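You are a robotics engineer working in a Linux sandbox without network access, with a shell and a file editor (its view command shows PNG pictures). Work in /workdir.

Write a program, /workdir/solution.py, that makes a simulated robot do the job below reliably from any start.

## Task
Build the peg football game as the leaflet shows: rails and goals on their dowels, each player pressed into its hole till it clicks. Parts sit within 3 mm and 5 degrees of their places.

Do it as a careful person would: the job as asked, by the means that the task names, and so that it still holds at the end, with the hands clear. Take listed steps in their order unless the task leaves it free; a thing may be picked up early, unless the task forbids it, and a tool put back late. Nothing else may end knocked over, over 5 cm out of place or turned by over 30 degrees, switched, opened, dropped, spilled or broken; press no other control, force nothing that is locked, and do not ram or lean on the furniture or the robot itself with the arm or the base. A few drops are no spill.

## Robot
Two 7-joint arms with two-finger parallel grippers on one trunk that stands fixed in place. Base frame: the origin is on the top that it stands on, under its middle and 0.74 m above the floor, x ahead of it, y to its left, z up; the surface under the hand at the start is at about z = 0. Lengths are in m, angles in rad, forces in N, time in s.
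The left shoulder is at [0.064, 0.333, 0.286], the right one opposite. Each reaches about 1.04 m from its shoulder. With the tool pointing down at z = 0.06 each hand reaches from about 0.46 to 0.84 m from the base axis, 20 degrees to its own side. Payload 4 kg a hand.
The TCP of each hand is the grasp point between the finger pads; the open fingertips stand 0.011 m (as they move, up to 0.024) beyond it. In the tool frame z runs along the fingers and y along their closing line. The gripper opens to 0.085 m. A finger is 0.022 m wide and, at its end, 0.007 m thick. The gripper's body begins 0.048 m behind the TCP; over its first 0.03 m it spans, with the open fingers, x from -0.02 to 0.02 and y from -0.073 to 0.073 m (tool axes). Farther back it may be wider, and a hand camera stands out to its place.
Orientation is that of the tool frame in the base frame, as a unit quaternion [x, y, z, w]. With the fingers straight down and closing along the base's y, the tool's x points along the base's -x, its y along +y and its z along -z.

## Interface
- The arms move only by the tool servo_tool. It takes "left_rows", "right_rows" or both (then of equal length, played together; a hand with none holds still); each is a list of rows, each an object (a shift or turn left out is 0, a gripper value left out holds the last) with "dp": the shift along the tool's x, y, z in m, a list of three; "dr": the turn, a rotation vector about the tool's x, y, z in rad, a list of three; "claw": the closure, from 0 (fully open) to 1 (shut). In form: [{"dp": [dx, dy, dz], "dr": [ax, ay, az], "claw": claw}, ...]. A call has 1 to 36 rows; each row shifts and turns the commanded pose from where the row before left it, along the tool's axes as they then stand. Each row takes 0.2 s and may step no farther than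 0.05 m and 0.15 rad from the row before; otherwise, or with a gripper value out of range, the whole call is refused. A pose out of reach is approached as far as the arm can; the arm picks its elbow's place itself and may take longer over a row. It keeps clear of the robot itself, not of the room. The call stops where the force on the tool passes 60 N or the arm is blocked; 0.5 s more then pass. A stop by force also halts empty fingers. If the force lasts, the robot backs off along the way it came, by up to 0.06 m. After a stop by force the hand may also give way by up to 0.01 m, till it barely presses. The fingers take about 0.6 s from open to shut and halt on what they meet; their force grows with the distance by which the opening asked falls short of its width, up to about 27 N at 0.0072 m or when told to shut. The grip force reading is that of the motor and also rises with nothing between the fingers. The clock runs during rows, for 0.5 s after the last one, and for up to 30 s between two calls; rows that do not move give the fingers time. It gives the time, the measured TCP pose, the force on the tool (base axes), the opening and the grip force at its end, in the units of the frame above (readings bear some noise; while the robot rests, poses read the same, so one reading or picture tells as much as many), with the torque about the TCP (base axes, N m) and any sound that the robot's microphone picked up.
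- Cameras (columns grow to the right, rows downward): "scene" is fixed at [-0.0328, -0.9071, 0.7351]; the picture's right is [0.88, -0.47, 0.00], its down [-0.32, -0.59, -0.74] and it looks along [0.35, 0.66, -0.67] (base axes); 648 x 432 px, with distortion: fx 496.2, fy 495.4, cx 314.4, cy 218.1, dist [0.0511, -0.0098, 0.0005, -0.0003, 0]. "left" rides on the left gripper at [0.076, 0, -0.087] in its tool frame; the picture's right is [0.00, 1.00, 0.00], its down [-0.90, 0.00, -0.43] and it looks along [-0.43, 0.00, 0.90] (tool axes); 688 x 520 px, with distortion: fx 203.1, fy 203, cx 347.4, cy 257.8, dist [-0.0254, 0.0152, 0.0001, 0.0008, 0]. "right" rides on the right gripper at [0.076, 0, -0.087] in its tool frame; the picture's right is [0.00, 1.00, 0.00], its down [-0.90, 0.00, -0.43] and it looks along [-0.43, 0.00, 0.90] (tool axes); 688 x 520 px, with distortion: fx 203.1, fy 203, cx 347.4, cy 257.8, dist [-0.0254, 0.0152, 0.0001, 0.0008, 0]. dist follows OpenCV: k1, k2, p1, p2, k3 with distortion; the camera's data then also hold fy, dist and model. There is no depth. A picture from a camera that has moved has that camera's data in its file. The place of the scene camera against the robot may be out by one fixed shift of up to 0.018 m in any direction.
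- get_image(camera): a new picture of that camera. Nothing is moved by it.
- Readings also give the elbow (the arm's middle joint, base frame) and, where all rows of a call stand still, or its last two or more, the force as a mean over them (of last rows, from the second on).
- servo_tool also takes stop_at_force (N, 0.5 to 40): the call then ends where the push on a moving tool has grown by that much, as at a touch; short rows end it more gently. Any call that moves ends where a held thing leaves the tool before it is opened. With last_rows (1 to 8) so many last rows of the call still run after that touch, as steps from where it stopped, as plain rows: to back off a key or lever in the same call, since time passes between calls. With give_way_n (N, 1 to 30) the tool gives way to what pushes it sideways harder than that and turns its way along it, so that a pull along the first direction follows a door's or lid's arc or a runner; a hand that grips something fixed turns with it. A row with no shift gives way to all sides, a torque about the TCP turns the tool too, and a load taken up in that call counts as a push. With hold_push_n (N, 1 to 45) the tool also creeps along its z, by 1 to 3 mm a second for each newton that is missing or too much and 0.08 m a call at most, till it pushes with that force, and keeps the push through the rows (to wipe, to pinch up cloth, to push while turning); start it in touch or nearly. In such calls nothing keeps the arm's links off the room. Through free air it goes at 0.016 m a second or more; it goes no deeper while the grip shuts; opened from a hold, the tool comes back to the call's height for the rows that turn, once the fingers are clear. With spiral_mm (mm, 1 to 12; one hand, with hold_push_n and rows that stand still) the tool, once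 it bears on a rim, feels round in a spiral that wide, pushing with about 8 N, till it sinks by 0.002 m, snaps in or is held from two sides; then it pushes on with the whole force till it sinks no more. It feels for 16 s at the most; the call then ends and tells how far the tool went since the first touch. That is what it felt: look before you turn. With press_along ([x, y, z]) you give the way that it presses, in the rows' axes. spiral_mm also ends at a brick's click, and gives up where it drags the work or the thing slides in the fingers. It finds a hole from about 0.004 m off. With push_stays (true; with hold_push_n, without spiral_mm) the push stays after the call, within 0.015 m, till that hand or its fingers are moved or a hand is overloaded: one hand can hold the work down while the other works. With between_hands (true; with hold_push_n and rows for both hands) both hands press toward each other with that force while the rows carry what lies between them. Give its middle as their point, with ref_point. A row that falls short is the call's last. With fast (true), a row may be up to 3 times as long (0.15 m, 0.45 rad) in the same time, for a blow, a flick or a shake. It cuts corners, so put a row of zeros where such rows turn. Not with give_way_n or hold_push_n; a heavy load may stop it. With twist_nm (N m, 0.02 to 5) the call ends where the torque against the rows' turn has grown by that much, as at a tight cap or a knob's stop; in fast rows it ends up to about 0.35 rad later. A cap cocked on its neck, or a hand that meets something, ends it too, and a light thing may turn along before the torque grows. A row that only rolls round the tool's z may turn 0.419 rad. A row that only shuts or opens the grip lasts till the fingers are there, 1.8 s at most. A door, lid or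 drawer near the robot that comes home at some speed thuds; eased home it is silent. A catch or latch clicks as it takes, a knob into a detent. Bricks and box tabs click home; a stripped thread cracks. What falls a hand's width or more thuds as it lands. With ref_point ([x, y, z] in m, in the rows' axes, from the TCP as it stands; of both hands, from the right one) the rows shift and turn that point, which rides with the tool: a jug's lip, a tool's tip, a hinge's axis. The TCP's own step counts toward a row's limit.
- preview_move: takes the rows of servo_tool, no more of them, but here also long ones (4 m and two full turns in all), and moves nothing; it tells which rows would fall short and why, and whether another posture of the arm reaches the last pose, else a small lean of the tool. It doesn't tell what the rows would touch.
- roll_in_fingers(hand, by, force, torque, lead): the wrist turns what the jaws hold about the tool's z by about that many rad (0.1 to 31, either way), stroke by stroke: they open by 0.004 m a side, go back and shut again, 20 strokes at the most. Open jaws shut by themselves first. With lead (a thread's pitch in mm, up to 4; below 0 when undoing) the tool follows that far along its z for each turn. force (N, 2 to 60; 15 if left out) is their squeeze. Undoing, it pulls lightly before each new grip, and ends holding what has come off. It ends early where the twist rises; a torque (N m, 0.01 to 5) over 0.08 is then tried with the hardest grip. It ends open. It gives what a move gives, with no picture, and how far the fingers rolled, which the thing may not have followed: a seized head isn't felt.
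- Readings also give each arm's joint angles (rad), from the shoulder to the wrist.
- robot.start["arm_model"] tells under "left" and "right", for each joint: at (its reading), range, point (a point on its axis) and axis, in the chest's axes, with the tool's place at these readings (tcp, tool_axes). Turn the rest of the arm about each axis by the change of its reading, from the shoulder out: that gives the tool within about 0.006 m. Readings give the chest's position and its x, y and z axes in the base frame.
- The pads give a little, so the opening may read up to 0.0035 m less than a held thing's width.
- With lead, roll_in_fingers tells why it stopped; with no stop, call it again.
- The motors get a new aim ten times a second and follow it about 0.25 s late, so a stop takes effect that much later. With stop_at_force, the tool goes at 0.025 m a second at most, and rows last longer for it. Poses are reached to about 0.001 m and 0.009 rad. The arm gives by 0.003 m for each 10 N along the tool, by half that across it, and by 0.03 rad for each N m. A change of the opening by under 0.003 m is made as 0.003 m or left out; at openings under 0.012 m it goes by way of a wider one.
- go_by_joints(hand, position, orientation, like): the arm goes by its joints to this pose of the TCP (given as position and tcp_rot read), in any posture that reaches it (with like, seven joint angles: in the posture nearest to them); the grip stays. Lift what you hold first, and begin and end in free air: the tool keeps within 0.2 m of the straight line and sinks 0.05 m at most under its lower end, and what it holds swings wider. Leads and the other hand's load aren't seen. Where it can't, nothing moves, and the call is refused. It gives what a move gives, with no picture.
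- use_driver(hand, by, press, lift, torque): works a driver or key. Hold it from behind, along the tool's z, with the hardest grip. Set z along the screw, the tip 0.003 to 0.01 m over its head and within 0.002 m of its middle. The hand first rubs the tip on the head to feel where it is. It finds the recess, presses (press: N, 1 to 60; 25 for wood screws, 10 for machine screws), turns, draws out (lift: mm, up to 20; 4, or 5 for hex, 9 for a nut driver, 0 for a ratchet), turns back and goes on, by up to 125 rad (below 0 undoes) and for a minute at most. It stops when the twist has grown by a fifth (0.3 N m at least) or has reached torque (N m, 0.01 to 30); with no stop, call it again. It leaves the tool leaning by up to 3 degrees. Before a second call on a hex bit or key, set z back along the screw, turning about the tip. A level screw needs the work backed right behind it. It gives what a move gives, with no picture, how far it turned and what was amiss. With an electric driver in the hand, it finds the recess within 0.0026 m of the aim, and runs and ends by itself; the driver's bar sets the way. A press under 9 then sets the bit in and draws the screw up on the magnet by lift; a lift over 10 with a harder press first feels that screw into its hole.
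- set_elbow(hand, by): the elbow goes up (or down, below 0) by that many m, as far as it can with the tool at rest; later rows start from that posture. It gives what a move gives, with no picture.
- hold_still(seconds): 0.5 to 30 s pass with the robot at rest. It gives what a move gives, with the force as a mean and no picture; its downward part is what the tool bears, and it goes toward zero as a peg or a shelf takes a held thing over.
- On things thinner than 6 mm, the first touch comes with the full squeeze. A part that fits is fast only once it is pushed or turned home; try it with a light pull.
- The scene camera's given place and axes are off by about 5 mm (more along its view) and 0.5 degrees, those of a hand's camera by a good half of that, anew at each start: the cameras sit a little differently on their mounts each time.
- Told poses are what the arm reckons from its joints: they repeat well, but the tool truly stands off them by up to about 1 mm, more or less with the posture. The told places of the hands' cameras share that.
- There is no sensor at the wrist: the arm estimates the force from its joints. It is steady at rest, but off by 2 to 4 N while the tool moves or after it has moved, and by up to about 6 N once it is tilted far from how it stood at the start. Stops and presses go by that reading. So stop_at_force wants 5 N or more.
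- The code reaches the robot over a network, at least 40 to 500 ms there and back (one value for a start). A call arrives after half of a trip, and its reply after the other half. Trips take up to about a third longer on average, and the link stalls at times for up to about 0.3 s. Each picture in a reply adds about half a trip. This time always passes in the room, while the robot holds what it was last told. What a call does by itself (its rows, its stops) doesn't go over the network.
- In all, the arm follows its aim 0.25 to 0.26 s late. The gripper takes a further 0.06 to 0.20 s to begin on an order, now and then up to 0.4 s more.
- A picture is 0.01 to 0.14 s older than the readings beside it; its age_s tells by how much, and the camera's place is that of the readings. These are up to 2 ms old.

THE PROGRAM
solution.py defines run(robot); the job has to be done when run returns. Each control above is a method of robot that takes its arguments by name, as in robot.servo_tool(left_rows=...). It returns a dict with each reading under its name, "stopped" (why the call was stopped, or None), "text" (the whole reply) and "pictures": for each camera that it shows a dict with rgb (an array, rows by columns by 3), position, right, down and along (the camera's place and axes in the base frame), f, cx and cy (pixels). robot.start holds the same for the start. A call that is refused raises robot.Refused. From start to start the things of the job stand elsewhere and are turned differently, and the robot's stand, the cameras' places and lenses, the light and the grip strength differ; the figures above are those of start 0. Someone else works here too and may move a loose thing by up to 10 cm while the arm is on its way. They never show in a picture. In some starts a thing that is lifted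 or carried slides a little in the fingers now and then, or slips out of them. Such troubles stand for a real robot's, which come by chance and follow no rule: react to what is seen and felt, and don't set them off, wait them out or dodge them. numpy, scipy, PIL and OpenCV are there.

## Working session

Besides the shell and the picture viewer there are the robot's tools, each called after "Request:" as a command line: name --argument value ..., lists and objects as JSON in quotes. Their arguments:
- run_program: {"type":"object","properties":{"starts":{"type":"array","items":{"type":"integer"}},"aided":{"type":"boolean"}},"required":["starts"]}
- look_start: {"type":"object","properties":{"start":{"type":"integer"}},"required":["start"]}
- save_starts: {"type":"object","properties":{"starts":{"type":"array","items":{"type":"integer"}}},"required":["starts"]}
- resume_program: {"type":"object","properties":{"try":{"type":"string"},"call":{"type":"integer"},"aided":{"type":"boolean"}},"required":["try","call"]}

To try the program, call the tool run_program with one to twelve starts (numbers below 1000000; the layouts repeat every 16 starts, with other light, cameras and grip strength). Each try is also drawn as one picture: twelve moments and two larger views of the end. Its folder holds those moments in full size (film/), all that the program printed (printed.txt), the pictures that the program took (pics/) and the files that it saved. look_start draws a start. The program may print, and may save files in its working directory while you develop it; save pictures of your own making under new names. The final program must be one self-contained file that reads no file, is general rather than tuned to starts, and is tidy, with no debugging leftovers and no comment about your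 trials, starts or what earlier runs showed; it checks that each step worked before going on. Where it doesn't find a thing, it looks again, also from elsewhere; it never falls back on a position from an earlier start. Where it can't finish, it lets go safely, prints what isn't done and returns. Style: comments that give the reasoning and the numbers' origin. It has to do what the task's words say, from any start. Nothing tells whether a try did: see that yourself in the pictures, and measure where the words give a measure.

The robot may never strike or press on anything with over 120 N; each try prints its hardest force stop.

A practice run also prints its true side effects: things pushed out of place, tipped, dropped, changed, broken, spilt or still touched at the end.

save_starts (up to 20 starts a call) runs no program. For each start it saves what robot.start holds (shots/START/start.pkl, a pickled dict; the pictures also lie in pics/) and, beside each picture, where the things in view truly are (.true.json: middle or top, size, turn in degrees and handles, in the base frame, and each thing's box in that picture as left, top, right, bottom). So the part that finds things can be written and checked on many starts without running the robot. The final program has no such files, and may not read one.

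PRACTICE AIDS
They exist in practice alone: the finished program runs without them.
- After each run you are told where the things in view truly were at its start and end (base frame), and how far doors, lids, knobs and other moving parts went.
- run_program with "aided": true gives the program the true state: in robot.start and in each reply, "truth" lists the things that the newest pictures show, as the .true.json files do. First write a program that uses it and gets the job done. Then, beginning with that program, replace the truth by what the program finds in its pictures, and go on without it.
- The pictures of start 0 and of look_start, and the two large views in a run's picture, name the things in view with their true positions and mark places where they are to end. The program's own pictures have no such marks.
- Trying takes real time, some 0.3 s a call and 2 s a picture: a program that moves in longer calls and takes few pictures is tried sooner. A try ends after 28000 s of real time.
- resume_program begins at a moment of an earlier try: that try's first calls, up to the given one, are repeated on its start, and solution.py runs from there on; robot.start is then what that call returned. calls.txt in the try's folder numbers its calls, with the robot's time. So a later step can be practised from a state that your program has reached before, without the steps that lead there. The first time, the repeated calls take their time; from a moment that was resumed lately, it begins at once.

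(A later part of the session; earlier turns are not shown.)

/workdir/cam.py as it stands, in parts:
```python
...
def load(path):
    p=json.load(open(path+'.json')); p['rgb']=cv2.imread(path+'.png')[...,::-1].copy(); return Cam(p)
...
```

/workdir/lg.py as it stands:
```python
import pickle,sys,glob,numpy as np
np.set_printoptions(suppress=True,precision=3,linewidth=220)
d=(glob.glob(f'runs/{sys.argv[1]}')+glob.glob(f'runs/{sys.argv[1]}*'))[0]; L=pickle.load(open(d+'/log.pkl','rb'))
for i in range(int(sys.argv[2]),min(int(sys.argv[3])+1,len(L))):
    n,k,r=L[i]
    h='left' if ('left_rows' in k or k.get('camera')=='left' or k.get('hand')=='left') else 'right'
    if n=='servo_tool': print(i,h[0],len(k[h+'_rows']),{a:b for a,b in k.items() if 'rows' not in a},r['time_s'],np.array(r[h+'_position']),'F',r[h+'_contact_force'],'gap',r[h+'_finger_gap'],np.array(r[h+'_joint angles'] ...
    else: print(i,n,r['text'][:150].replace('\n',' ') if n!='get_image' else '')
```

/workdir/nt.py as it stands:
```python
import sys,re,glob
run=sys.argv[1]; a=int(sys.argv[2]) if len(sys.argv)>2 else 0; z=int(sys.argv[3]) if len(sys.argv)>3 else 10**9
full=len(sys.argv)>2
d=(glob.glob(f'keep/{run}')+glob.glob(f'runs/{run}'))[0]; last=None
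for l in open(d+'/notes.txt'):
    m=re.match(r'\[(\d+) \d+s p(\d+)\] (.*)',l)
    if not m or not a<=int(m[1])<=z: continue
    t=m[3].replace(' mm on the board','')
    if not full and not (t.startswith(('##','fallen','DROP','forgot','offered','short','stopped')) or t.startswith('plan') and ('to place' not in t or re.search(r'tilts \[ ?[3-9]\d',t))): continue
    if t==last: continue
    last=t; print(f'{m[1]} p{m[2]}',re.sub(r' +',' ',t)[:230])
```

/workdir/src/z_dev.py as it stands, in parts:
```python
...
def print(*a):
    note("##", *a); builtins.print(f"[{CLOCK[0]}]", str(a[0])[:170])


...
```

```bash
cd /workdir && cat > oor.py <<'E'
import pickle,sys,glob,re
for d in sorted(glob.glob('runs/'+sys.argv[1]+'*')):
    try: L=pickle.load(open(d+'/log.pkl','rb'))
    except Exception as e: print(d,e); continue
    last=-9
    for i,(n,k,r) in enumerate(L):
        t=r.get('text','')
        if n=='servo_tool' and 'out of reach' in t:
            if i>last+2: print(d,i,[l for l in t.splitlines() if 'out of reach' in l][0][:600])
            last=i
E
python3 oor.py 017; python3 nt.py 017_start1 735 746;  python3 nt.py 017_start7 | head -90
```

```text
runs/017_start1 764 left hand out of reach, approached as far as the arm can: row 25 (row 25: the arm would meet the robot's body; short by 0.014 m and 0.105 rad)
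runs/017_start12 555 left hand out of reach, approached as far as the arm can: row 7 (row 7: the arm would meet the other arm; short by 0.011 m and 0.122 rad)
runs/017_start7 270 left hand out of reach, approached as far as the arm can: row 5 (row 5: the arm would meet the other arm; short by 0.035 m and 0.087 rad)
runs/017_start7 787 right hand out of reach, approached as far as the arm can: row 10 (row 10: joint 1 at its end (1 is at the shoulder); short by 0.003 m and 0.017 rad)
runs/017_start7 861 left hand out of reach, approached as far as the arm can: row 1 (row 1: the arm would meet the other arm; short by 0.011 m and 0.0 rad)
runs/017_start7 881 left hand out of reach, approached as far as the arm can: row 1 (row 1: the arm would meet the other arm; short by 0.035 m and 0.0 rad)
runs/017_start7 901 left hand out of reach, approached as far as the arm can: row 1 (row 1: the arm would meet the other arm; short by 0.035 m and 0.0 rad)
runs/017_start7 921 left hand out of reach, approached as far as the arm can: row 1 (row 1: the arm would meet the other arm; short by 0.035 m and 0.0 rad)
runs/017_start7 941 left hand out of reach, approached as far as the arm can: row 1 (row 1: the arm would meet the other arm; short by 0.035 m and 0.0 rad)
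runs/017_start7 961 left hand out of reach, approached as far as the arm can: row 1 (row 1: the arm would meet the other arm; short by 0.035 m and 0.0 rad)
runs/017_start7 981 left hand out of reach, approached as far as the arm can: row 1 (row 1: the arm would meet the other arm; short by 0.035 m and 0.0 rad)
runs/017_start7 1001 left hand out of reach, approached as far as the arm can: row 1 (row 1: the arm would meet the other arm; short by 0.035 m and 0.0 rad)
runs/017_start7 1021 left hand out of reach, approached as far as the arm can: row 1 (row 1: the arm would meet the other arm; short by 0.035 m and 0.0 rad)
runs/017_start7 1041 left hand out of reach, approached as far as the arm can: row 1 (row 1: the arm would meet the other arm; short by 0.035 m and 0.0 rad)
runs/017_start7 1059 left hand out of reach, approached as far as the arm can: row 1 (row 1: the arm would meet the other arm; short by 0.035 m and 0.0 rad)
runs/017_start7 1077 left hand out of reach, approached as far as the arm can: row 1 (row 1: the arm would meet the other arm; short by 0.035 m and 0.0 rad)
runs/017_start7 1095 left hand out of reach, approached as far as the arm can: row 1 (row 1: the arm would meet the other arm; short by 0.035 m and 0.0 rad)
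runs/017_start7 1113 left hand out of reach, approached as far as the arm can: row 1 (row 1: the arm would meet the other arm; short by 0.035 m and 0.0 rad)
runs/017_start7 1131 left hand out of reach, approached as far as the arm can: row 1 (row 1: the arm would meet the other arm; short by 0.035 m and 0.0 rad)
runs/017_start7 1149 left hand out of reach, approached as far as the arm can: row 1 (row 1: the arm would meet the other arm; short by 0.035 m and 0.0 rad)
runs/017_start7 1167 left hand out of reach, approached as far as the arm can: row 1 (row 1: the arm would meet the other arm; short by 0.035 m and 0.0 rad)
runs/017_start7 1185 left hand out of reach, approached as far as the arm can: row 1 (row 1: the arm would meet the other arm; short by 0.035 m and 0.0 rad)
runs/017_start7 1203 left hand out of reach, approached as far as the arm can: row 1 (row 1: the arm would meet the other arm; short by 0.035 m and 0.0 rad)
runs/017_start7 1221 left hand out of reach, approached as far as the arm can: row 1 (row 1: the arm would meet the other arm; short by 0.035 m and 0.0 rad)
runs/017_start7 1242 left hand out of reach, approached as far as the arm can: row 1 (row 1: the arm would meet the other arm; short by 0.035 m and 0.0 rad)
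runs/017_start7 1263 left hand out of reach, approached as far as the arm can: row 1 (row 1: the arm would meet the other arm; short by 0.035 m and 0.0 rad)
runs/017_start7 1284 left hand out of reach, approached as far as the arm can: row 1 (row 1: the arm would meet the other arm; short by 0.035 m and 0.0 rad)
runs/017_start7 1305 left hand out of reach, approached as far as the arm can: row 1 (row 1: the arm would meet the other arm; short by 0.035 m and 0.0 rad)
runs/017_start7 1326 left hand out of reach, approached as far as the arm can: row 1 (row 1: the arm would meet the other arm; short by 0.035 m and 0.0 rad)
runs/017_start7 1347 left hand out of reach, approached as far as the arm can: row 1 (row 1: the arm would meet the other arm; short by 0.035 m and 0.0 rad)
runs/017_start7 1368 left hand out of reach, approached as far as the arm can: row 1 (row 1: the arm would meet the other arm; short by 0.035 m and 0.0 rad)
runs/017_start7 1389 left hand out of reach, approached as far as the arm can: row 1 (row 1: the arm would meet the other arm; short by 0.035 m and 0.0 rad)
runs/017_start7 1410 left hand out of reach, approached as far as the arm can: row 1 (row 1: the arm would meet the other arm; short by 0.035 m and 0.0 rad)
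runs/017_start7 1431 left hand out of reach, approached as far as the arm can: row 1 (row 1: the arm would meet the other arm; short by 0.035 m and 0.0 rad)
736 p153 fallen? end rail 0.85 344 [316.9 -93.48 52.55] 168 97
737 p153 plan the end rail at (158, 0) right 7.05 [319. -73.76 49.98] grip ((60, 0, 10), 20, False) 0.034 tilts [ 9. 45.] headings [ -6. 180.] to ('hand', array([360., 0., 170.]), 45)
741 p154 confirm [1.02 0.05 0. ] 0.81 116
743 p155 confirm [-2.07 0.99 -0. ] 0.95 64
743 p155 refit [317.81 -73.16 48.69] 8.5
746 p156 both [-0.23 0.06 -0.02] 0.8 0.96 52 [317.58 -73.1 48.67] [-0.08 0.34 0. ]
89 p23 ## the red player at (-45, 0): PRACTICE DROP
89 p23 DROPPED red player [ 289.4 -264.7 125.7]
99 p26 fallen? red player 0.94 201 [ 283.04 -282.17 29.15] 26 90
100 p26 plan the red player at (-45, 0) right 12.43 [ 283.04 -282.17 29.81] grip ((0, 0, 10), 15, False) 0.028 tilts [35. 55.] headings [116. -73.] to ('stop', array([384.16, -93.08, 32.32]), 0)
221 p50 ## the red player at (65, 55): PRACTICE DROP
221 p50 DROPPED red player [ 281. -315.6 124.7]
231 p53 fallen? red player 0.94 201 [ 202.76 -393.89 8.32] 79 90
250 p53 plan the red player at (65, 55) left 14.48 [ 202.76 -393.89 8.32] grip ((0, 0, 11.5), 42.9, False) 0.052000000000000005 tilts [20. 20.] headings [-101. -103.] to ('stop', array([ 213.51, -181.36, 29.56]), 90)
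269 p60 ## the red player at (65, 55): the red player is not between the fingers
270 p60 stopped the pose is out of reach None time_s: 397.6
270 p60 ## the red player at (65, 55): the left hand was stopped: the pose is out of reach
271 p60 stopped the pose is out of reach None time_s: 398.7
271 p60 ## the red player at (65, 55): the left hand was stopped: the pose is out of reach
272 p60 stopped the pose is out of reach None time_s: 399.7
272 p60 ## the red player at (65, 55): the left hand was stopped: the pose is out of reach
273 p60 stopped the pose is out of reach None time_s: 400.8
273 p60 ## the red player at (65, 55): the left hand was stopped: the pose is out of reach
274 p60 stopped the pose is out of reach None time_s: 401.8
274 p60 ## the red player at (65, 55): the left hand was stopped: the pose is out of reach
275 p60 stopped the pose is out of reach None time_s: 402.8
275 p60 ## the red player at (65, 55): the left hand was stopped: the pose is out of reach
276 p60 stopped the pose is out of reach None time_s: 403.8
276 p60 ## the red player at (65, 55): the left hand was stopped: the pose is out of reach
277 p60 stopped the pose is out of reach None time_s: 404.9
277 p60 ## the red player at (65, 55): the left hand was stopped: the pose is out of reach
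312 p66 ## the blue player at (105, 0): it does not sit on its place
321 p69 fallen? red player
321 p69 fallen? blue player 0.59 201 [313.49 -89.17 28.42] -3 90
331 p72 forgot blue player [ 196.25 -593.31 14.9 ] [0.49 0.43]
331 p72 fallen? red player 0.88 201 [ 198.26 -397.09 8.34] 91 90
331 p72 fallen? blue player 0.89 201 [ 203.52 -588.15 15.3 ] 166 0
331 p72 fallen? blue player
349 p78 fallen? blue player 0.8 201 [313.34 -90.02 30.26] -11 90
362 p82 ## the blue player at (105, 0): the right hand was stopped: stopped in row 12 (right hand): the force on the tool changed by as much as was asked; the commanded pose now lies on the row's line, as far along as the tool got
384 p83 plan the blue player at (105, 0) left 9.43 [313.34 -90.02 30.26] grip ((0, 0, 10), 15, False) 0.028 tilts [35. 55.] headings [-101. -163.] to ('stop', array([246.7 , -61.41, 32.13]), 0)
447 p95 ## the blue player at (65, -55): PRACTICE DROP
447 p95 DROPPED blue player [252.6 -60.4 125.5]
457 p98 fallen? blue player 0.7 201 [251.25 -58.92 32.99] 0 1
511 p109 ## the blue player at (45, 0): it does not sit on its place
520 p112 fallen? blue player 0.76 201 [ 291.3 -143.3 29.67] 4 90
521 p112 plan the blue player at (45, 0) left 11.26 [ 291.3 -143.3 29.67] grip ((0, 0, 10), 15, False) 0.028 tilts [0. 0.] headings [-86. -13.] to ('stop', array([ 213.57, -180.26, 28.94]), 90)
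540 p116 plan the blue player at (45, 0) left 7.31 [ 213.57 -180.26 28.94] grip ((0, 0, 10), 15, False) 0.028 tilts [45. 45.] headings [ -13. -103.] to ('stop', array([246.96, -59.69, 31.44]), 0)
647 p138 ## the blue player at (-20, -55): PRACTICE DROP
647 p138 DROPPED blue player [ 330. -322.9 126.6]
657 p141 fallen? blue player 0.78 201 [ 325.93 -350.1 31.55] 97 1
719 p150 ## the goal at (-137.5, 0): PRACTICE DROP
719 p150 DROPPED goal [ 269.5 -348. 124.6]
729 p153 fallen? goal 0.94 412 [ 279.37 -359.57 21.75] -132 1
730 p153 plan the goal at (-137.5, 0) right 1.1 [ 279.37 -359.57 21.95] grip ((0, 0, 30), 64, True) 0.08 tilts [30. 30.] headings [49. 77.] to place
787 p164 stopped the pose is out of reach None time_s: 1218.5
861 p170 stopped the pose is out of reach None time_s: 1288.9
861 p170 ## the end rail at (158, 0): the left hand was stopped: the pose is out of reach
881 p170 stopped the pose is out of reach None time_s: 1296.8
881 p170 ## the end rail at (158, 0): the left hand was stopped: the pose is out of reach
901 p170 stopped the pose is out of reach None time_s: 1304.9
901 p170 ## the end rail at (158, 0): the left hand was stopped: the pose is out of reach
921 p170 stopped the pose is out of reach None time_s: 1312.8
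921 p170 ## the end rail at (158, 0): the left hand was stopped: the pose is out of reach
941 p170 stopped the pose is out of reach None time_s: 1320.9
941 p170 ## the end rail at (158, 0): the left hand was stopped: the pose is out of reach
961 p170 stopped the pose is out of reach None time_s: 1328.9
961 p170 ## the end rail at (158, 0): the left hand was stopped: the pose is out of reach
981 p170 stopped the pose is out of reach None time_s: 1336.8
981 p170 ## the end rail at (158, 0): the left hand was stopped: the pose is out of reach
1001 p170 stopped the pose is out of reach None time_s: 1344.8
1001 p170 ## the end rail at (158, 0): the left hand was stopped: the pose is out of reach
1021 p170 stopped the pose is out of reach None time_s: 1352.7
1021 p170 ## the end rail at (158, 0): the left hand was stopped: the pose is out of reach
1041 p170 stopped the pose is out of reach None time_s: 1360.8
1041 p170 ## the end rail at (158, 0): the left hand was stopped: the pose is out of reach
1059 p170 stopped the pose is out of reach None time_s: 1368.7
1059 p170 ## the side rail at (0, -103): the left hand was stopped: the pose is out of reach
1077 p170 stopped the pose is out of reach None time_s: 1376.9
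1077 p170 ## the side rail at (0, -103): the left hand was stopped: the pose is out of reach
1095 p170 stopped the pose is out of reach None time_s: 1385.0
1095 p170 ## the side rail at (0, -103): the left hand was stopped: the pose is out of reach
1113 p170 stopped the pose is out of reach None time_s: 1393.0
1113 p170 ## the side rail at (0, -103): the left hand was stopped: the pose is out of reach
1131 p170 stopped the pose is out of reach None time_s: 1401.1
1131 p170 ## the side rail at (0, -103): the left hand was stopped: the pose is out of reach
1149 p170 stopped the pose is out of reach None time_s: 1409.4
1149 p170 ## the side rail at (0, -103): the left hand was stopped: the pose is out of reach
1167 p170 stopped the pose is out of reach None time_s: 1417.7
1167 p170 ## the side rail at (0, -103): the left hand was stopped: the pose is out of reach
1185 p170 stopped the pose is out of reach None time_s: 1425.9
1185 p170 ## the side rail at (0, -103): the left hand was stopped: the pose is out of reach
1203 p170 stopped the pose is out of reach None time_s: 1434.2
1203 p170 ## the side rail at (0, -103): the left hand was stopped: the pose is out of reach
1221 p170 stopped the pose is out of reach None time_s: 1442.2
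1221 p170 ## the side rail at (0, -103): the left hand was stopped: the pose is out of reach
```

```bash
cd /workdir && python3 lg.py 017_start7 251 279 | cut -c1-200; python3 nt.py 017_start7 250 270
```

```text
251 l 19 {} 370.3 [ 0.297 -0.227  0.173] F [-0.3, -0.2, -0.8] gap 0.0852 [ 1.285  0.819  0.26   1.061 -0.197  1.29  -1.484]   
252 get_image 
253 l 12 {} 374.1 [ 0.273 -0.171  0.212] F [-1.0, -1.8, -1.2] gap 0.0852 [ 1.089  0.639 -0.136  1.272  0.082  1.239 -0.059]   
254 get_image 
255 l 4 {} 376.2 [ 0.284 -0.199  0.123] F [0.5, 0.4, -2.5] gap 0.0852 [ 1.1    0.798 -0.127  1.271  0.099  1.084 -0.07 ]   
256 get_image 
257 l 13 {} 380.2 [ 0.297 -0.226  0.173] F [-0.6, 0.8, -1.5] gap 0.0852 [ 0.941  0.869 -0.517  1.051  0.396  1.312  1.37 ]   
258 get_image 
259 preview_move every row is in reach
260 l 8 {} 383.5 [ 0.206 -0.311  0.125] F [0.9, 2.0, -1.3] gap 0.0525 [ 1.251  1.023 -0.272  0.808  0.236  1.34   0.316]   
261 get_image 
262 l 3 {} 385.6 [ 0.191 -0.385  0.066] F [-1.9, 0.1, -4.1] gap 0.0525 [ 1.175  1.044 -0.346  1.058  0.197  0.761  0.325]   
263 get_image 
264 l 1 {} 387.2 [ 0.193 -0.386  0.067] F [-2.1, -0.5, -3.5] gap 0.0525 [ 1.182  1.033 -0.332  1.075  0.206  0.737  0.309]   
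265 l 8 {'stop_at_force': 8} 389.6 [ 0.191 -0.386  0.028] F [-1.1, 0.5, 1.0] gap 0.0525 [ 1.185  1.089 -0.326  1.087  0.209  0.675  0.311]   
266 get_image 
267 l 1 {} 391.1 [ 0.192 -0.386  0.028] F [-1.6, 1.2, 1.4] gap 0.0525 [ 1.189  1.091 -0.319  1.08   0.213  0.682  0.309]   
268 l 1 {} 393.0 [ 0.197 -0.386  0.033] F [2.1, 1.9, 8.4] gap 0.0324 [ 1.178  1.086 -0.328  1.077  0.213  0.688  0.323]   
269 l 1 {} 395.8 [ 0.198 -0.387  0.037] F [-0.2, -0.6, -2.7] gap 0.0525 [ 1.173  1.079 -0.332  1.08   0.213  0.684  0.326]   
270 l 28 {} 397.6 [ 0.194 -0.382  0.181] F [-1.2, -1.9, -1.7] gap 0.0525 [ 1.18   0.909 -0.358  0.946  0.178  0.997  0.312]   
271 l 23 {} 398.7 [ 0.194 -0.382  0.18 ] F [-1.3, -1.9, -1.8] gap 0.0525 [ 1.18   0.911 -0.358  0.946  0.178  0.997  0.312]   
272 l 23 {} 399.7 [ 0.194 -0.382  0.18 ] F [-1.3, -1.9, -1.8] gap 0.0525 [ 1.18   0.911 -0.358  0.946  0.178  0.997  0.312]   
273 l 23 {} 400.8 [ 0.194 -0.382  0.18 ] F [-1.3, -1.9, -1.7] gap 0.0525 [ 1.18   0.911 -0.358  0.946  0.178  0.997  0.312]   
274 l 23 {} 401.8 [ 0.194 -0.382  0.18 ] F [-1.3, -1.9, -1.8] gap 0.0525 [ 1.18   0.911 -0.358  0.946  0.178  0.997  0.312]   
275 l 23 {} 402.8 [ 0.194 -0.382  0.18 ] F [-1.3, -1.9, -1.8] gap 0.0525 [ 1.18   0.911 -0.358  0.946  0.178  0.997  0.312]   
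276 l 23 {} 403.8 [ 0.194 -0.382  0.18 ] F [-1.3, -1.8, -1.8] gap 0.0525 [ 1.18   0.911 -0.358  0.946  0.178  0.997  0.312]   
277 l 23 {} 404.9 [ 0.194 -0.382  0.18 ] F [-1.3, -1.9, -1.8] gap 0.0525 [ 1.18   0.911 -0.358  0.946  0.178  0.997  0.312]   
278 preview_move every row is in reach
279 preview_move every row is in reach
250 p53 plan the red player at (65, 55) left 14.48 [ 202.76 -393.89 8.32] grip ((0, 0, 11.5), 42.9, False) 0.052000000000000005 tilts [20. 20.] headings [-101. -103.] to ('stop', array([ 213.51, -181.36, 29.56]), 90)
258 p57 mount [-1.83 -0.21 -1.45] [-0.08 0.14 0.01] -0.00034343154159828597 [0.11 0.25]
261 p58 confirm [0.26 0.08 0. ] 0.94 67
263 p59 confirm [0.19 0.33 0. ] 0.94 67
263 p59 refit [ 203.21 -393.75 8.83] 0.6
266 p60 both [-0.14 0.12 0.36] 0.94 0.94 67 [ 203.03 -393.65 9.2 ] [-0.04 0.06 0. ]
268 p60 gripped 32.4 [2.1 1.9 8.4] [-2.75 -6.98 24.79]
269 p60 ## the red player at (65, 55): the red player is not between the fingers
270 p60 stopped the pose is out of reach None time_s: 397.6
270 p60 ## the red player at (65, 55): the left hand was stopped: the pose is out of reach
```

```bash
cd /workdir && python3 lg.py 017_start7 836 864 | cut -c1-200; python3 nt.py 017_start7 780 862;  python3 lg.py 017_start12 548 560 | cut -c1-200; python3 nt.py 017_start12 520 570
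```

```text
836 l 1 {} 1273.3 [ 0.321 -0.369  0.084] F [-2.6, 0.7, -0.9] gap 0.0 [ 1.101  1.204 -0.503  0.606  0.534  1.236 -0.347]   
837 preview_move every row is in reach
838 l 1 {} 1274.8 [ 0.321 -0.369  0.111] F [0.2, 1.2, -2.2] gap 0.0 [ 1.108  1.18  -0.503  0.569  0.524  1.288 -0.333]   
839 l 5 {} 1276.8 [ 0.177 -0.336  0.081] F [-1.0, 0.7, -2.7] gap 0.0 [ 1.248  1.141 -0.489  0.749  0.457  1.326 -0.536]   
840 l 12 {'stop_at_force': 15} 1280.0 [ 0.177 -0.336  0.064] F [-1.2, 3.1, 2.9] gap 0.0 [ 1.239  1.166 -0.515  0.763  0.49   1.3   -0.553]   
841 l 1 {} 1281.0 [ 0.177 -0.336  0.088] F [-0.5, -1.0, -1.8] gap 0.0 [ 1.243  1.14  -0.517  0.738  0.48   1.347 -0.543]   
842 preview_move left hand would fall short: row 1 (row 1: the arm would meet the other arm; short by 0.019 m and 0.0 rad; another posture of the arm reaches the last 
843 preview_move left hand would fall short: row 1 (row 1: the arm would meet the other arm; short by 0.019 m and 0.0 rad; another posture of the arm reaches the last 
844 preview_move left hand would fall short: row 1 (row 1: the arm would meet the other arm; short by 0.019 m and 0.0 rad; another posture of the arm reaches the last 
845 preview_move left hand would fall short: row 1 (row 1: the arm would meet the other arm; short by 0.019 m and 0.0 rad; another posture of the arm reaches the last 
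846 preview_move left hand would fall short: row 1 (row 1: the arm would meet the other arm; short by 0.019 m and 0.0 rad; another posture of the arm reaches the last 
847 preview_move left hand would fall short: row 1 (row 1: the arm would meet the other arm; short by 0.019 m and 0.0 rad; another posture of the arm reaches the last 
848 preview_move left hand would fall short: row 1 (row 1: the arm would meet the other arm; short by 0.019 m and 0.0 rad; another posture of the arm reaches the last 
849 preview_move left hand would fall short: row 1 (row 1: the arm would meet the other arm; short by 0.019 m and 0.0 rad; another posture of the arm reaches the last 
850 preview_move left hand would fall short: row 1 (row 1: the arm would meet the other arm; short by 0.019 m and 0.0 rad; another posture of the arm reaches the last 
851 preview_move left hand would fall short: row 1 (row 1: the arm would meet the other arm; short by 0.019 m and 0.0 rad; another posture of the arm reaches the last 
852 preview_move left hand would fall short: row 1 (row 1: the arm would meet the other arm; short by 0.019 m and 0.0 rad; another posture of the arm reaches the last 
853 preview_move left hand would fall short: row 1 (row 1: the arm would meet the other arm; short by 0.019 m and 0.0 rad; another posture of the arm reaches the last 
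854 preview_move left hand would fall short: row 1 (row 1: the arm would meet the other arm; short by 0.019 m and 0.0 rad; another posture of the arm reaches the last 
855 preview_move left hand would fall short: row 1 (row 1: the arm would meet the other arm; short by 0.019 m and 0.0 rad; another posture of the arm reaches the last 
856 preview_move left hand would fall short: row 1 (row 1: the arm would meet the other arm; short by 0.019 m and 0.0 rad; another posture of the arm reaches the last 
857 preview_move left hand would fall short: row 1 (row 1: the arm would meet the other arm; short by 0.019 m and 0.0 rad; another posture of the arm reaches the last 
858 preview_move left hand would fall short: row 1 (row 1: the arm would meet the other arm; short by 0.019 m and 0.0 rad; another posture of the arm reaches the last 
859 preview_move left hand would fall short: row 1 (row 1: the arm would meet the other arm; short by 0.019 m and 0.0 rad; another posture of the arm reaches the last 
860 preview_move left hand would fall short: row 1, 2, 3, 4, 5, 6, 7, 8, 9 (row 1: the arm would meet the other arm; short by 0.019 m and 0.0 rad; another posture of t
861 l 25 {} 1288.9 [ 0.177 -0.336  0.111] F [1.0, 0.7, -3.5] gap 0.0 [ 1.248  1.119 -0.518  0.705  0.471  1.395 -0.532]   
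862 preview_move left hand would fall short: row 1 (row 1: the arm would meet the other arm; short by 0.013 m and 0.0 rad; another posture of the arm reaches the last 
863 preview_move left hand would fall short: row 1 (row 1: the arm would meet the other arm; short by 0.013 m and 0.0 rad; another posture of the arm reaches the last 
864 preview_move left hand would fall short: row 1 (row 1: the arm would meet the other arm; short by 0.013 m and 0.0 rad; another posture of the arm reaches the last 
780 p164 stage 1 [-0.37 -0.21 11.13] [-0.1 -0.5 2.5] False [0.0, 0.28, -0.04]
781 p164 spiral stopped in row 3 (right hand): it sank and bears again, or is held from two sides; the commanded pose is now the measured one None
781 p164 after spiral [ 2.63 0.49 -1.57]
784 p164 pressing pose right [75. 0.] 0.01
787 p164 stopped the pose is out of reach None time_s: 1218.5
787 p164 pressed [ 2.76 0.26 -0.08] [-1.3 -1.3 5. ] False
789 p164 preview right hand would fall short: row 2, 3, 4, 5, 6, 7 (row 2: joint 1 at its end (1 is at the shoulder); short by 0.033 m and 0.332 rad; another posture of the arm reaches the last pose)
790 p164 preview right hand would fall short: row 2, 3, 4, 5, 6, 7 (row 2: joint 1 at its end (1 is at the shoulder); short by 0.055 m and 0.419 rad; another posture of the arm reaches the last pose)
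791 p164 preview right hand would fall short: row 2, 3, 4, 5, 6, 7 (row 2: joint 1 at its end (1 is at the shoulder); short by 0.03 m and 0.314 rad; another posture of the arm reaches the last pose)
792 p164 preview right hand would fall short: row 2, 3, 4, 5, 6, 7 (row 2: joint 1 at its end (1 is at the shoulder); short by 0.055 m and 0.436 rad; another posture of the arm reaches the last pose)
793 p164 preview right hand would fall short: row 2, 3, 4, 5, 6, 7, 8, 9 (row 2: joint 1 at its end (1 is at the shoulder); short by 0.026 m and 0.401 rad; another posture of the arm reaches the last pose)
794 p164 preview right hand would fall short: row 2, 3, 4, 5, 6, 7, 8, 9, 10 (row 2: joint 1 at its end (1 is at the shoulder); short by 0.039 m and 0.436 rad; another posture of the arm reaches the last pose)
795 p164 preview right hand would fall short: row 2, 3, 4, 5, 6, 7, 8, 9 (row 2: joint 1 at its end (1 is at the shoulder); short by 0.026 m and 0.419 rad; another posture of the arm reaches the last pose)
796 p164 preview right hand would fall short: row 2, 3, 4, 5, 6, 7, 8, 9, 10 (row 2: joint 1 at its end (1 is at the shoulder); short by 0.04 m and 0.454 rad; another posture of the arm reaches the last pose)
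797 p164 preview right hand would fall short: row 2, 3, 4, 5, 6, 7 (row 2: joint 1 at its end (1 is at the shoulder); short by 0.033 m and 0.349 rad; another posture of the arm reaches the last pose)
798 p164 preview right hand would fall short: row 2, 3, 4, 5, 6, 7 (row 2: joint 1 at its end (1 is at the shoulder); short by 0.054 m and 0.436 rad; another posture of the arm reaches the last pose)
799 p164 preview right hand would fall short: row 2, 3, 4, 5, 6, 7, 8, 9 (row 2: joint 1 at its end (1 is at the shoulder); short by 0.027 m and 0.419 rad; another posture of the arm reaches the last pose)
800 p164 preview right hand would fall short: row 2, 3, 4, 5, 6, 7, 8, 9, 10 (row 2: joint 1 at its end (1 is at the shoulder); short by 0.04 m and 0.454 rad; another posture of the arm reaches the last pose)
801 p164 preview right hand would fall short: row 2, 3, 4, 5, 6, 7, 8, 9 (row 2: joint 1 at its end (1 is at the shoulder); short by 0.027 m and 0.454 rad; another posture of the arm reaches the last pose)
802 p164 preview right hand would fall short: row 2, 3, 4, 5, 6, 7, 8, 9, 10 (row 2: joint 1 at its end (1 is at the shoulder); short by 0.04 m and 0.471 rad; another posture of the arm reaches the last pose)
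803 p164 preview right hand would fall short: row 2, 3, 4, 5, 6, 7, 8, 9 (row 2: joint 1 at its end (1 is at the shoulder); short by 0.026 m and 0.436 rad; another posture of the arm reaches the last pose)
804 p164 preview right hand would fall short: row 2, 3, 4, 5, 6, 7, 8, 9, 10 (row 2: joint 1 at its end (1 is at the shoulder); short by 0.039 m and 0.471 rad; another posture of the arm reaches the last pose)
805 p164 preview right hand would fall short: row 2, 3, 4, 5, 6, 7, 8, 9 (row 2: joint 1 at its end (1 is at the shoulder); short by 0.028 m and 0.454 rad; another posture of the arm reaches the last pose)
806 p164 preview right hand would fall short: row 2, 3, 4, 5, 6, 7, 8, 9, 10 (row 2: joint 1 at its end (1 is at the shoulder); short by 0.041 m and 0.471 rad; another posture of the arm reaches the last pose)
808 p164 plan the end rail at (-158, 0) left 1.93 [330.25 85.54 4.76] grip ((-62, 0, 13), 14, True) 0.028 tilts [0. 0.] headings [ -0. -13.] to place
811 p165 confirm [-0.17 -0.18 0. ] 1.0 68
813 p166 confirm [-0.18 0.12 0. ] 1.0 80
816 p167 both [-0.01 0.01 0.19] 1.0 1.0 75 [330.27 85.45 5.63] [0.03 0.02 0. ]
818 p167 gripped 14.1 [-2.2 0.6 -1.3] [61.55 -0.2 26.75]
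821 p168 in hand [-0.01 0.04 -0.04] [ 0. 0.49 -0.09] 0.98 49 14.1 
823 p169 in hand [0.02 0.31 1.88] [ 0. -1.29 0.13] 0.76 59 14.1 
825 p170 in hand [-0. -0.46 0.32] [ 0. 0.32 -0.13] 0.83 48 14.1 
829 p170 stage 1 [ 0.27 -0.74 0.29] [-0.5 2.8 2.7] False [-0.14, 0.12, 0.12]
832 p170 pressing pose left [300. -10.] 0.55
835 p170 pressed [-3.75 -0.64 1.28] [-1. -1.1 0.2] False
837 p170 pressing pose left [300. 0.] 0.01
840 p170 pressed [-0.38 -0.37 -0.77] [-1.2 3.1 2.9] False
842 p170 preview left hand would fall short: row 1 (row 1: the arm would meet the other arm; short by 0.019 m and 0.0 rad; another posture of the arm reaches the last pose)
860 p170 preview left hand would fall short: row 1, 2, 3, 4, 5, 6, 7, 8, 9 (row 1: the arm would meet the other arm; short by 0.019 m and 0.0 rad; another posture of the arm reaches the last pose)
861 p170 stopped the pose is out of reach None time_s: 1288.9
861 p170 ## the end rail at (158, 0): the left hand was stopped: the pose is out of reach
862 p170 preview left hand would fall short: row 1 (row 1: the arm would meet the other arm; short by 0.013 m and 0.0 rad; another posture of the arm reaches the last pose)
548 l 4 {} 728.3 [ 0.255 -0.198  0.079] F [-1.8, -1.3, -0.3] gap 0.0276 [ 1.433  0.838  0.398  1.393 -0.353  0.979 -1.038]   
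549 preview_move left hand would fall short: row 11, 12, 13, 14, 15, 16 (row 11: the arm would meet the other arm; short by 0.024 m and 0.384 rad; another posture of t
550 preview_move left hand would fall short: row 10, 11 (row 10: the arm would meet the other arm; short by 0.012 m and 0.279 rad; no clear posture reaches the last po
551 preview_move every row is in reach
552 preview_move every row is in reach
553 l 26 {} 737.2 [ 0.3   -0.193  0.124] F [-1.1, -0.5, -0.1] gap 0.0276 [ 0.948  0.824 -0.375  1.267  0.309  1.107  1.705]   
554 get_image 
555 l 8 {} 739.5 [ 0.244 -0.204  0.096] F [-0.7, 0.0, 1.6] gap 0.0276 [1.611 0.902 0.026 1.424 0.785 1.093 0.963]   
556 preview_move left hand would fall short: row 3, 4, 5, 6, 7, 8, 9, 10, 11 (row 3: the arm would meet the other arm; short by 0.054 m and 0.0 rad; another posture of
557 preview_move left hand would fall short: row 3, 4, 5, 6, 7, 8, 9, 10, 11 (row 3: the arm would meet the other arm; short by 0.064 m and 0.0 rad; another posture of
558 preview_move left hand would fall short: row 8, 9, 10, 11, 12, 13, 15 (row 8: the arm would meet the other arm; short by 0.054 m and 0.0 rad; no clear posture reac
559 preview_move left hand would fall short: row 8, 9 (row 8: the arm would meet the other arm; short by 0.06 m and 0.0 rad; another posture of the arm reaches the las
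560 preview_move left hand would fall short: row 3, 4, 5, 6, 7, 8, 9, 10, 11 (row 3: the arm would meet the other arm; short by 0.06 m and 0.0 rad; another posture of 
521 p105 press 1 [[-0.1, 0.2, -7.3, 0.5]] False
521 p105 pressed [ 0.18 -0.23 -7.34] [-1.1 0.2 0.5] False
522 p105 ## the blue player at (-20, 55): it does not sit on its place
531 p108 fallen? blue player 0.8 201 [ 349.26 -169.68 28.58] 12 90
532 p108 plan the blue player at (-20, 55) left 12.62 [ 349.26 -169.68 29.44] grip ((0, 0, 4), 15, False) 0.028 tilts [0. 0.] headings [-78. 5.] to ('stop', array([ 257.8 , -196.78, 29.44]), 90)
535 p109 confirm [ 0.32 -0.11 0. ] 0.93 67
537 p110 confirm [ 0.1 -0.2 0. ] 0.9 67
537 p110 refit [ 349.65 -169.77 29.23] 0.7
539 p111 both [-0.05 0. 0.68] 0.89 0.85 67 [ 349.61 -169.81 30. ] [-0.02 0.02 0. ]
540 p111 gripped 15.2 [-1.4 0.2 -0.4] [ 3.65 0.09 16.19]
545 p112 set down [-0.06 -0.62 0.57] [-2.8 -1.5 0.2]
549 p112 preview left hand would fall short: row 11, 12, 13, 14, 15, 16 (row 11: the arm would meet the other arm; short by 0.024 m and 0.384 rad; another posture of the arm reaches the last pose)
550 p112 preview left hand would fall short: row 10, 11 (row 10: the arm would meet the other arm; short by 0.012 m and 0.279 rad; no clear posture reaches the last pose from here; it does with the tool turned by [-0.122, -0.14, -0.192] ra
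551 p112 plan the blue player at (-20, 55) left 8.16 [ 257.8 -196.78 29.44] grip ((0, 0, 10), 15, False) 0.028 tilts [55. 35.] headings [-175. -40.] to ('stop', array([ 412.58, -309.44, 31.94]), 0)
554 p113 confirm [ 0.61 -8.1 0. ] 0.9 67
555 p113 stopped the pose is out of reach None time_s: 739.5
555 p113 ## the blue player at (-20, 55): the left hand was stopped: the pose is out of reach
556 p113 preview left hand would fall short: row 3, 4, 5, 6, 7, 8, 9, 10, 11 (row 3: the arm would meet the other arm; short by 0.054 m and 0.0 rad; another posture of the arm reaches the last pose)
557 p113 preview left hand would fall short: row 3, 4, 5, 6, 7, 8, 9, 10, 11 (row 3: the arm would meet the other arm; short by 0.064 m and 0.0 rad; another posture of the arm reaches the last pose)
558 p113 preview left hand would fall short: row 8, 9, 10, 11, 12, 13, 15 (row 8: the arm would meet the other arm; short by 0.054 m and 0.0 rad; no clear posture reaches the last pose from here; it does with the tool turned by [-0.227, -0
559 p113 preview left hand would fall short: row 8, 9 (row 8: the arm would meet the other arm; short by 0.06 m and 0.0 rad; another posture of the arm reaches the last pose)
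560 p113 preview left hand would fall short: row 3, 4, 5, 6, 7, 8, 9, 10, 11 (row 3: the arm would meet the other arm; short by 0.06 m and 0.0 rad; another posture of the arm reaches the last pose)
561 p113 preview left hand would fall short: row 8, 9, 13, 14, 15 (row 8: the arm would meet the other arm; short by 0.058 m and 0.0 rad; no clear posture reaches the last pose from here; it does with the tool turned by [-0.122, -0.14, -0.
562 p113 preview left hand would fall short: row 5, 6, 7, 8, 9, 10 (row 5: the arm would meet the robot's body; short by 0.041 m and 0.541 rad; another posture of the arm reaches the last pose)
563 p113 preview left hand would fall short: row 5, 6, 7, 8, 9, 10 (row 5: the arm would meet the other arm; short by 0.034 m and 0.471 rad; another posture of the arm reaches the last pose)
564 p113 preview left hand would fall short: row 8 (row 8: the arm would meet the other arm; short by 0.007 m and 0.0 rad; another posture of the arm reaches the last pose)
565 p113 preview left hand would fall short: row 8 (row 8: the arm would meet the other arm; short by 0.018 m and 0.0 rad; another posture of the arm reaches the last pose)
566 p113 preview left hand would fall short: row 3, 5, 6, 7, 8, 9, 10, 11 (row 3: the arm would meet the other arm; short by 0.028 m and 0.0 rad; no clear posture reaches the last pose from here; it does with the tool turned by [-0.157, -0
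567 p113 preview left hand would fall short: row 4, 5, 6, 7, 8, 9, 10, 11, 12, 13, 14 (row 4: the arm would meet the robot's body; short by 0.002 m and 0.244 rad; another posture of the arm reaches the last pose)
568 p113 plan the blue player at (-20, 55) left 10.51 [ 258.41 -204.89 29.44] grip ((0, 0, 4), 15, False) 0.028 tilts [55. 35.] headings [ 7. -70.] to ('stop', array([252.51, -71.8 , 31.94]), 0)
```

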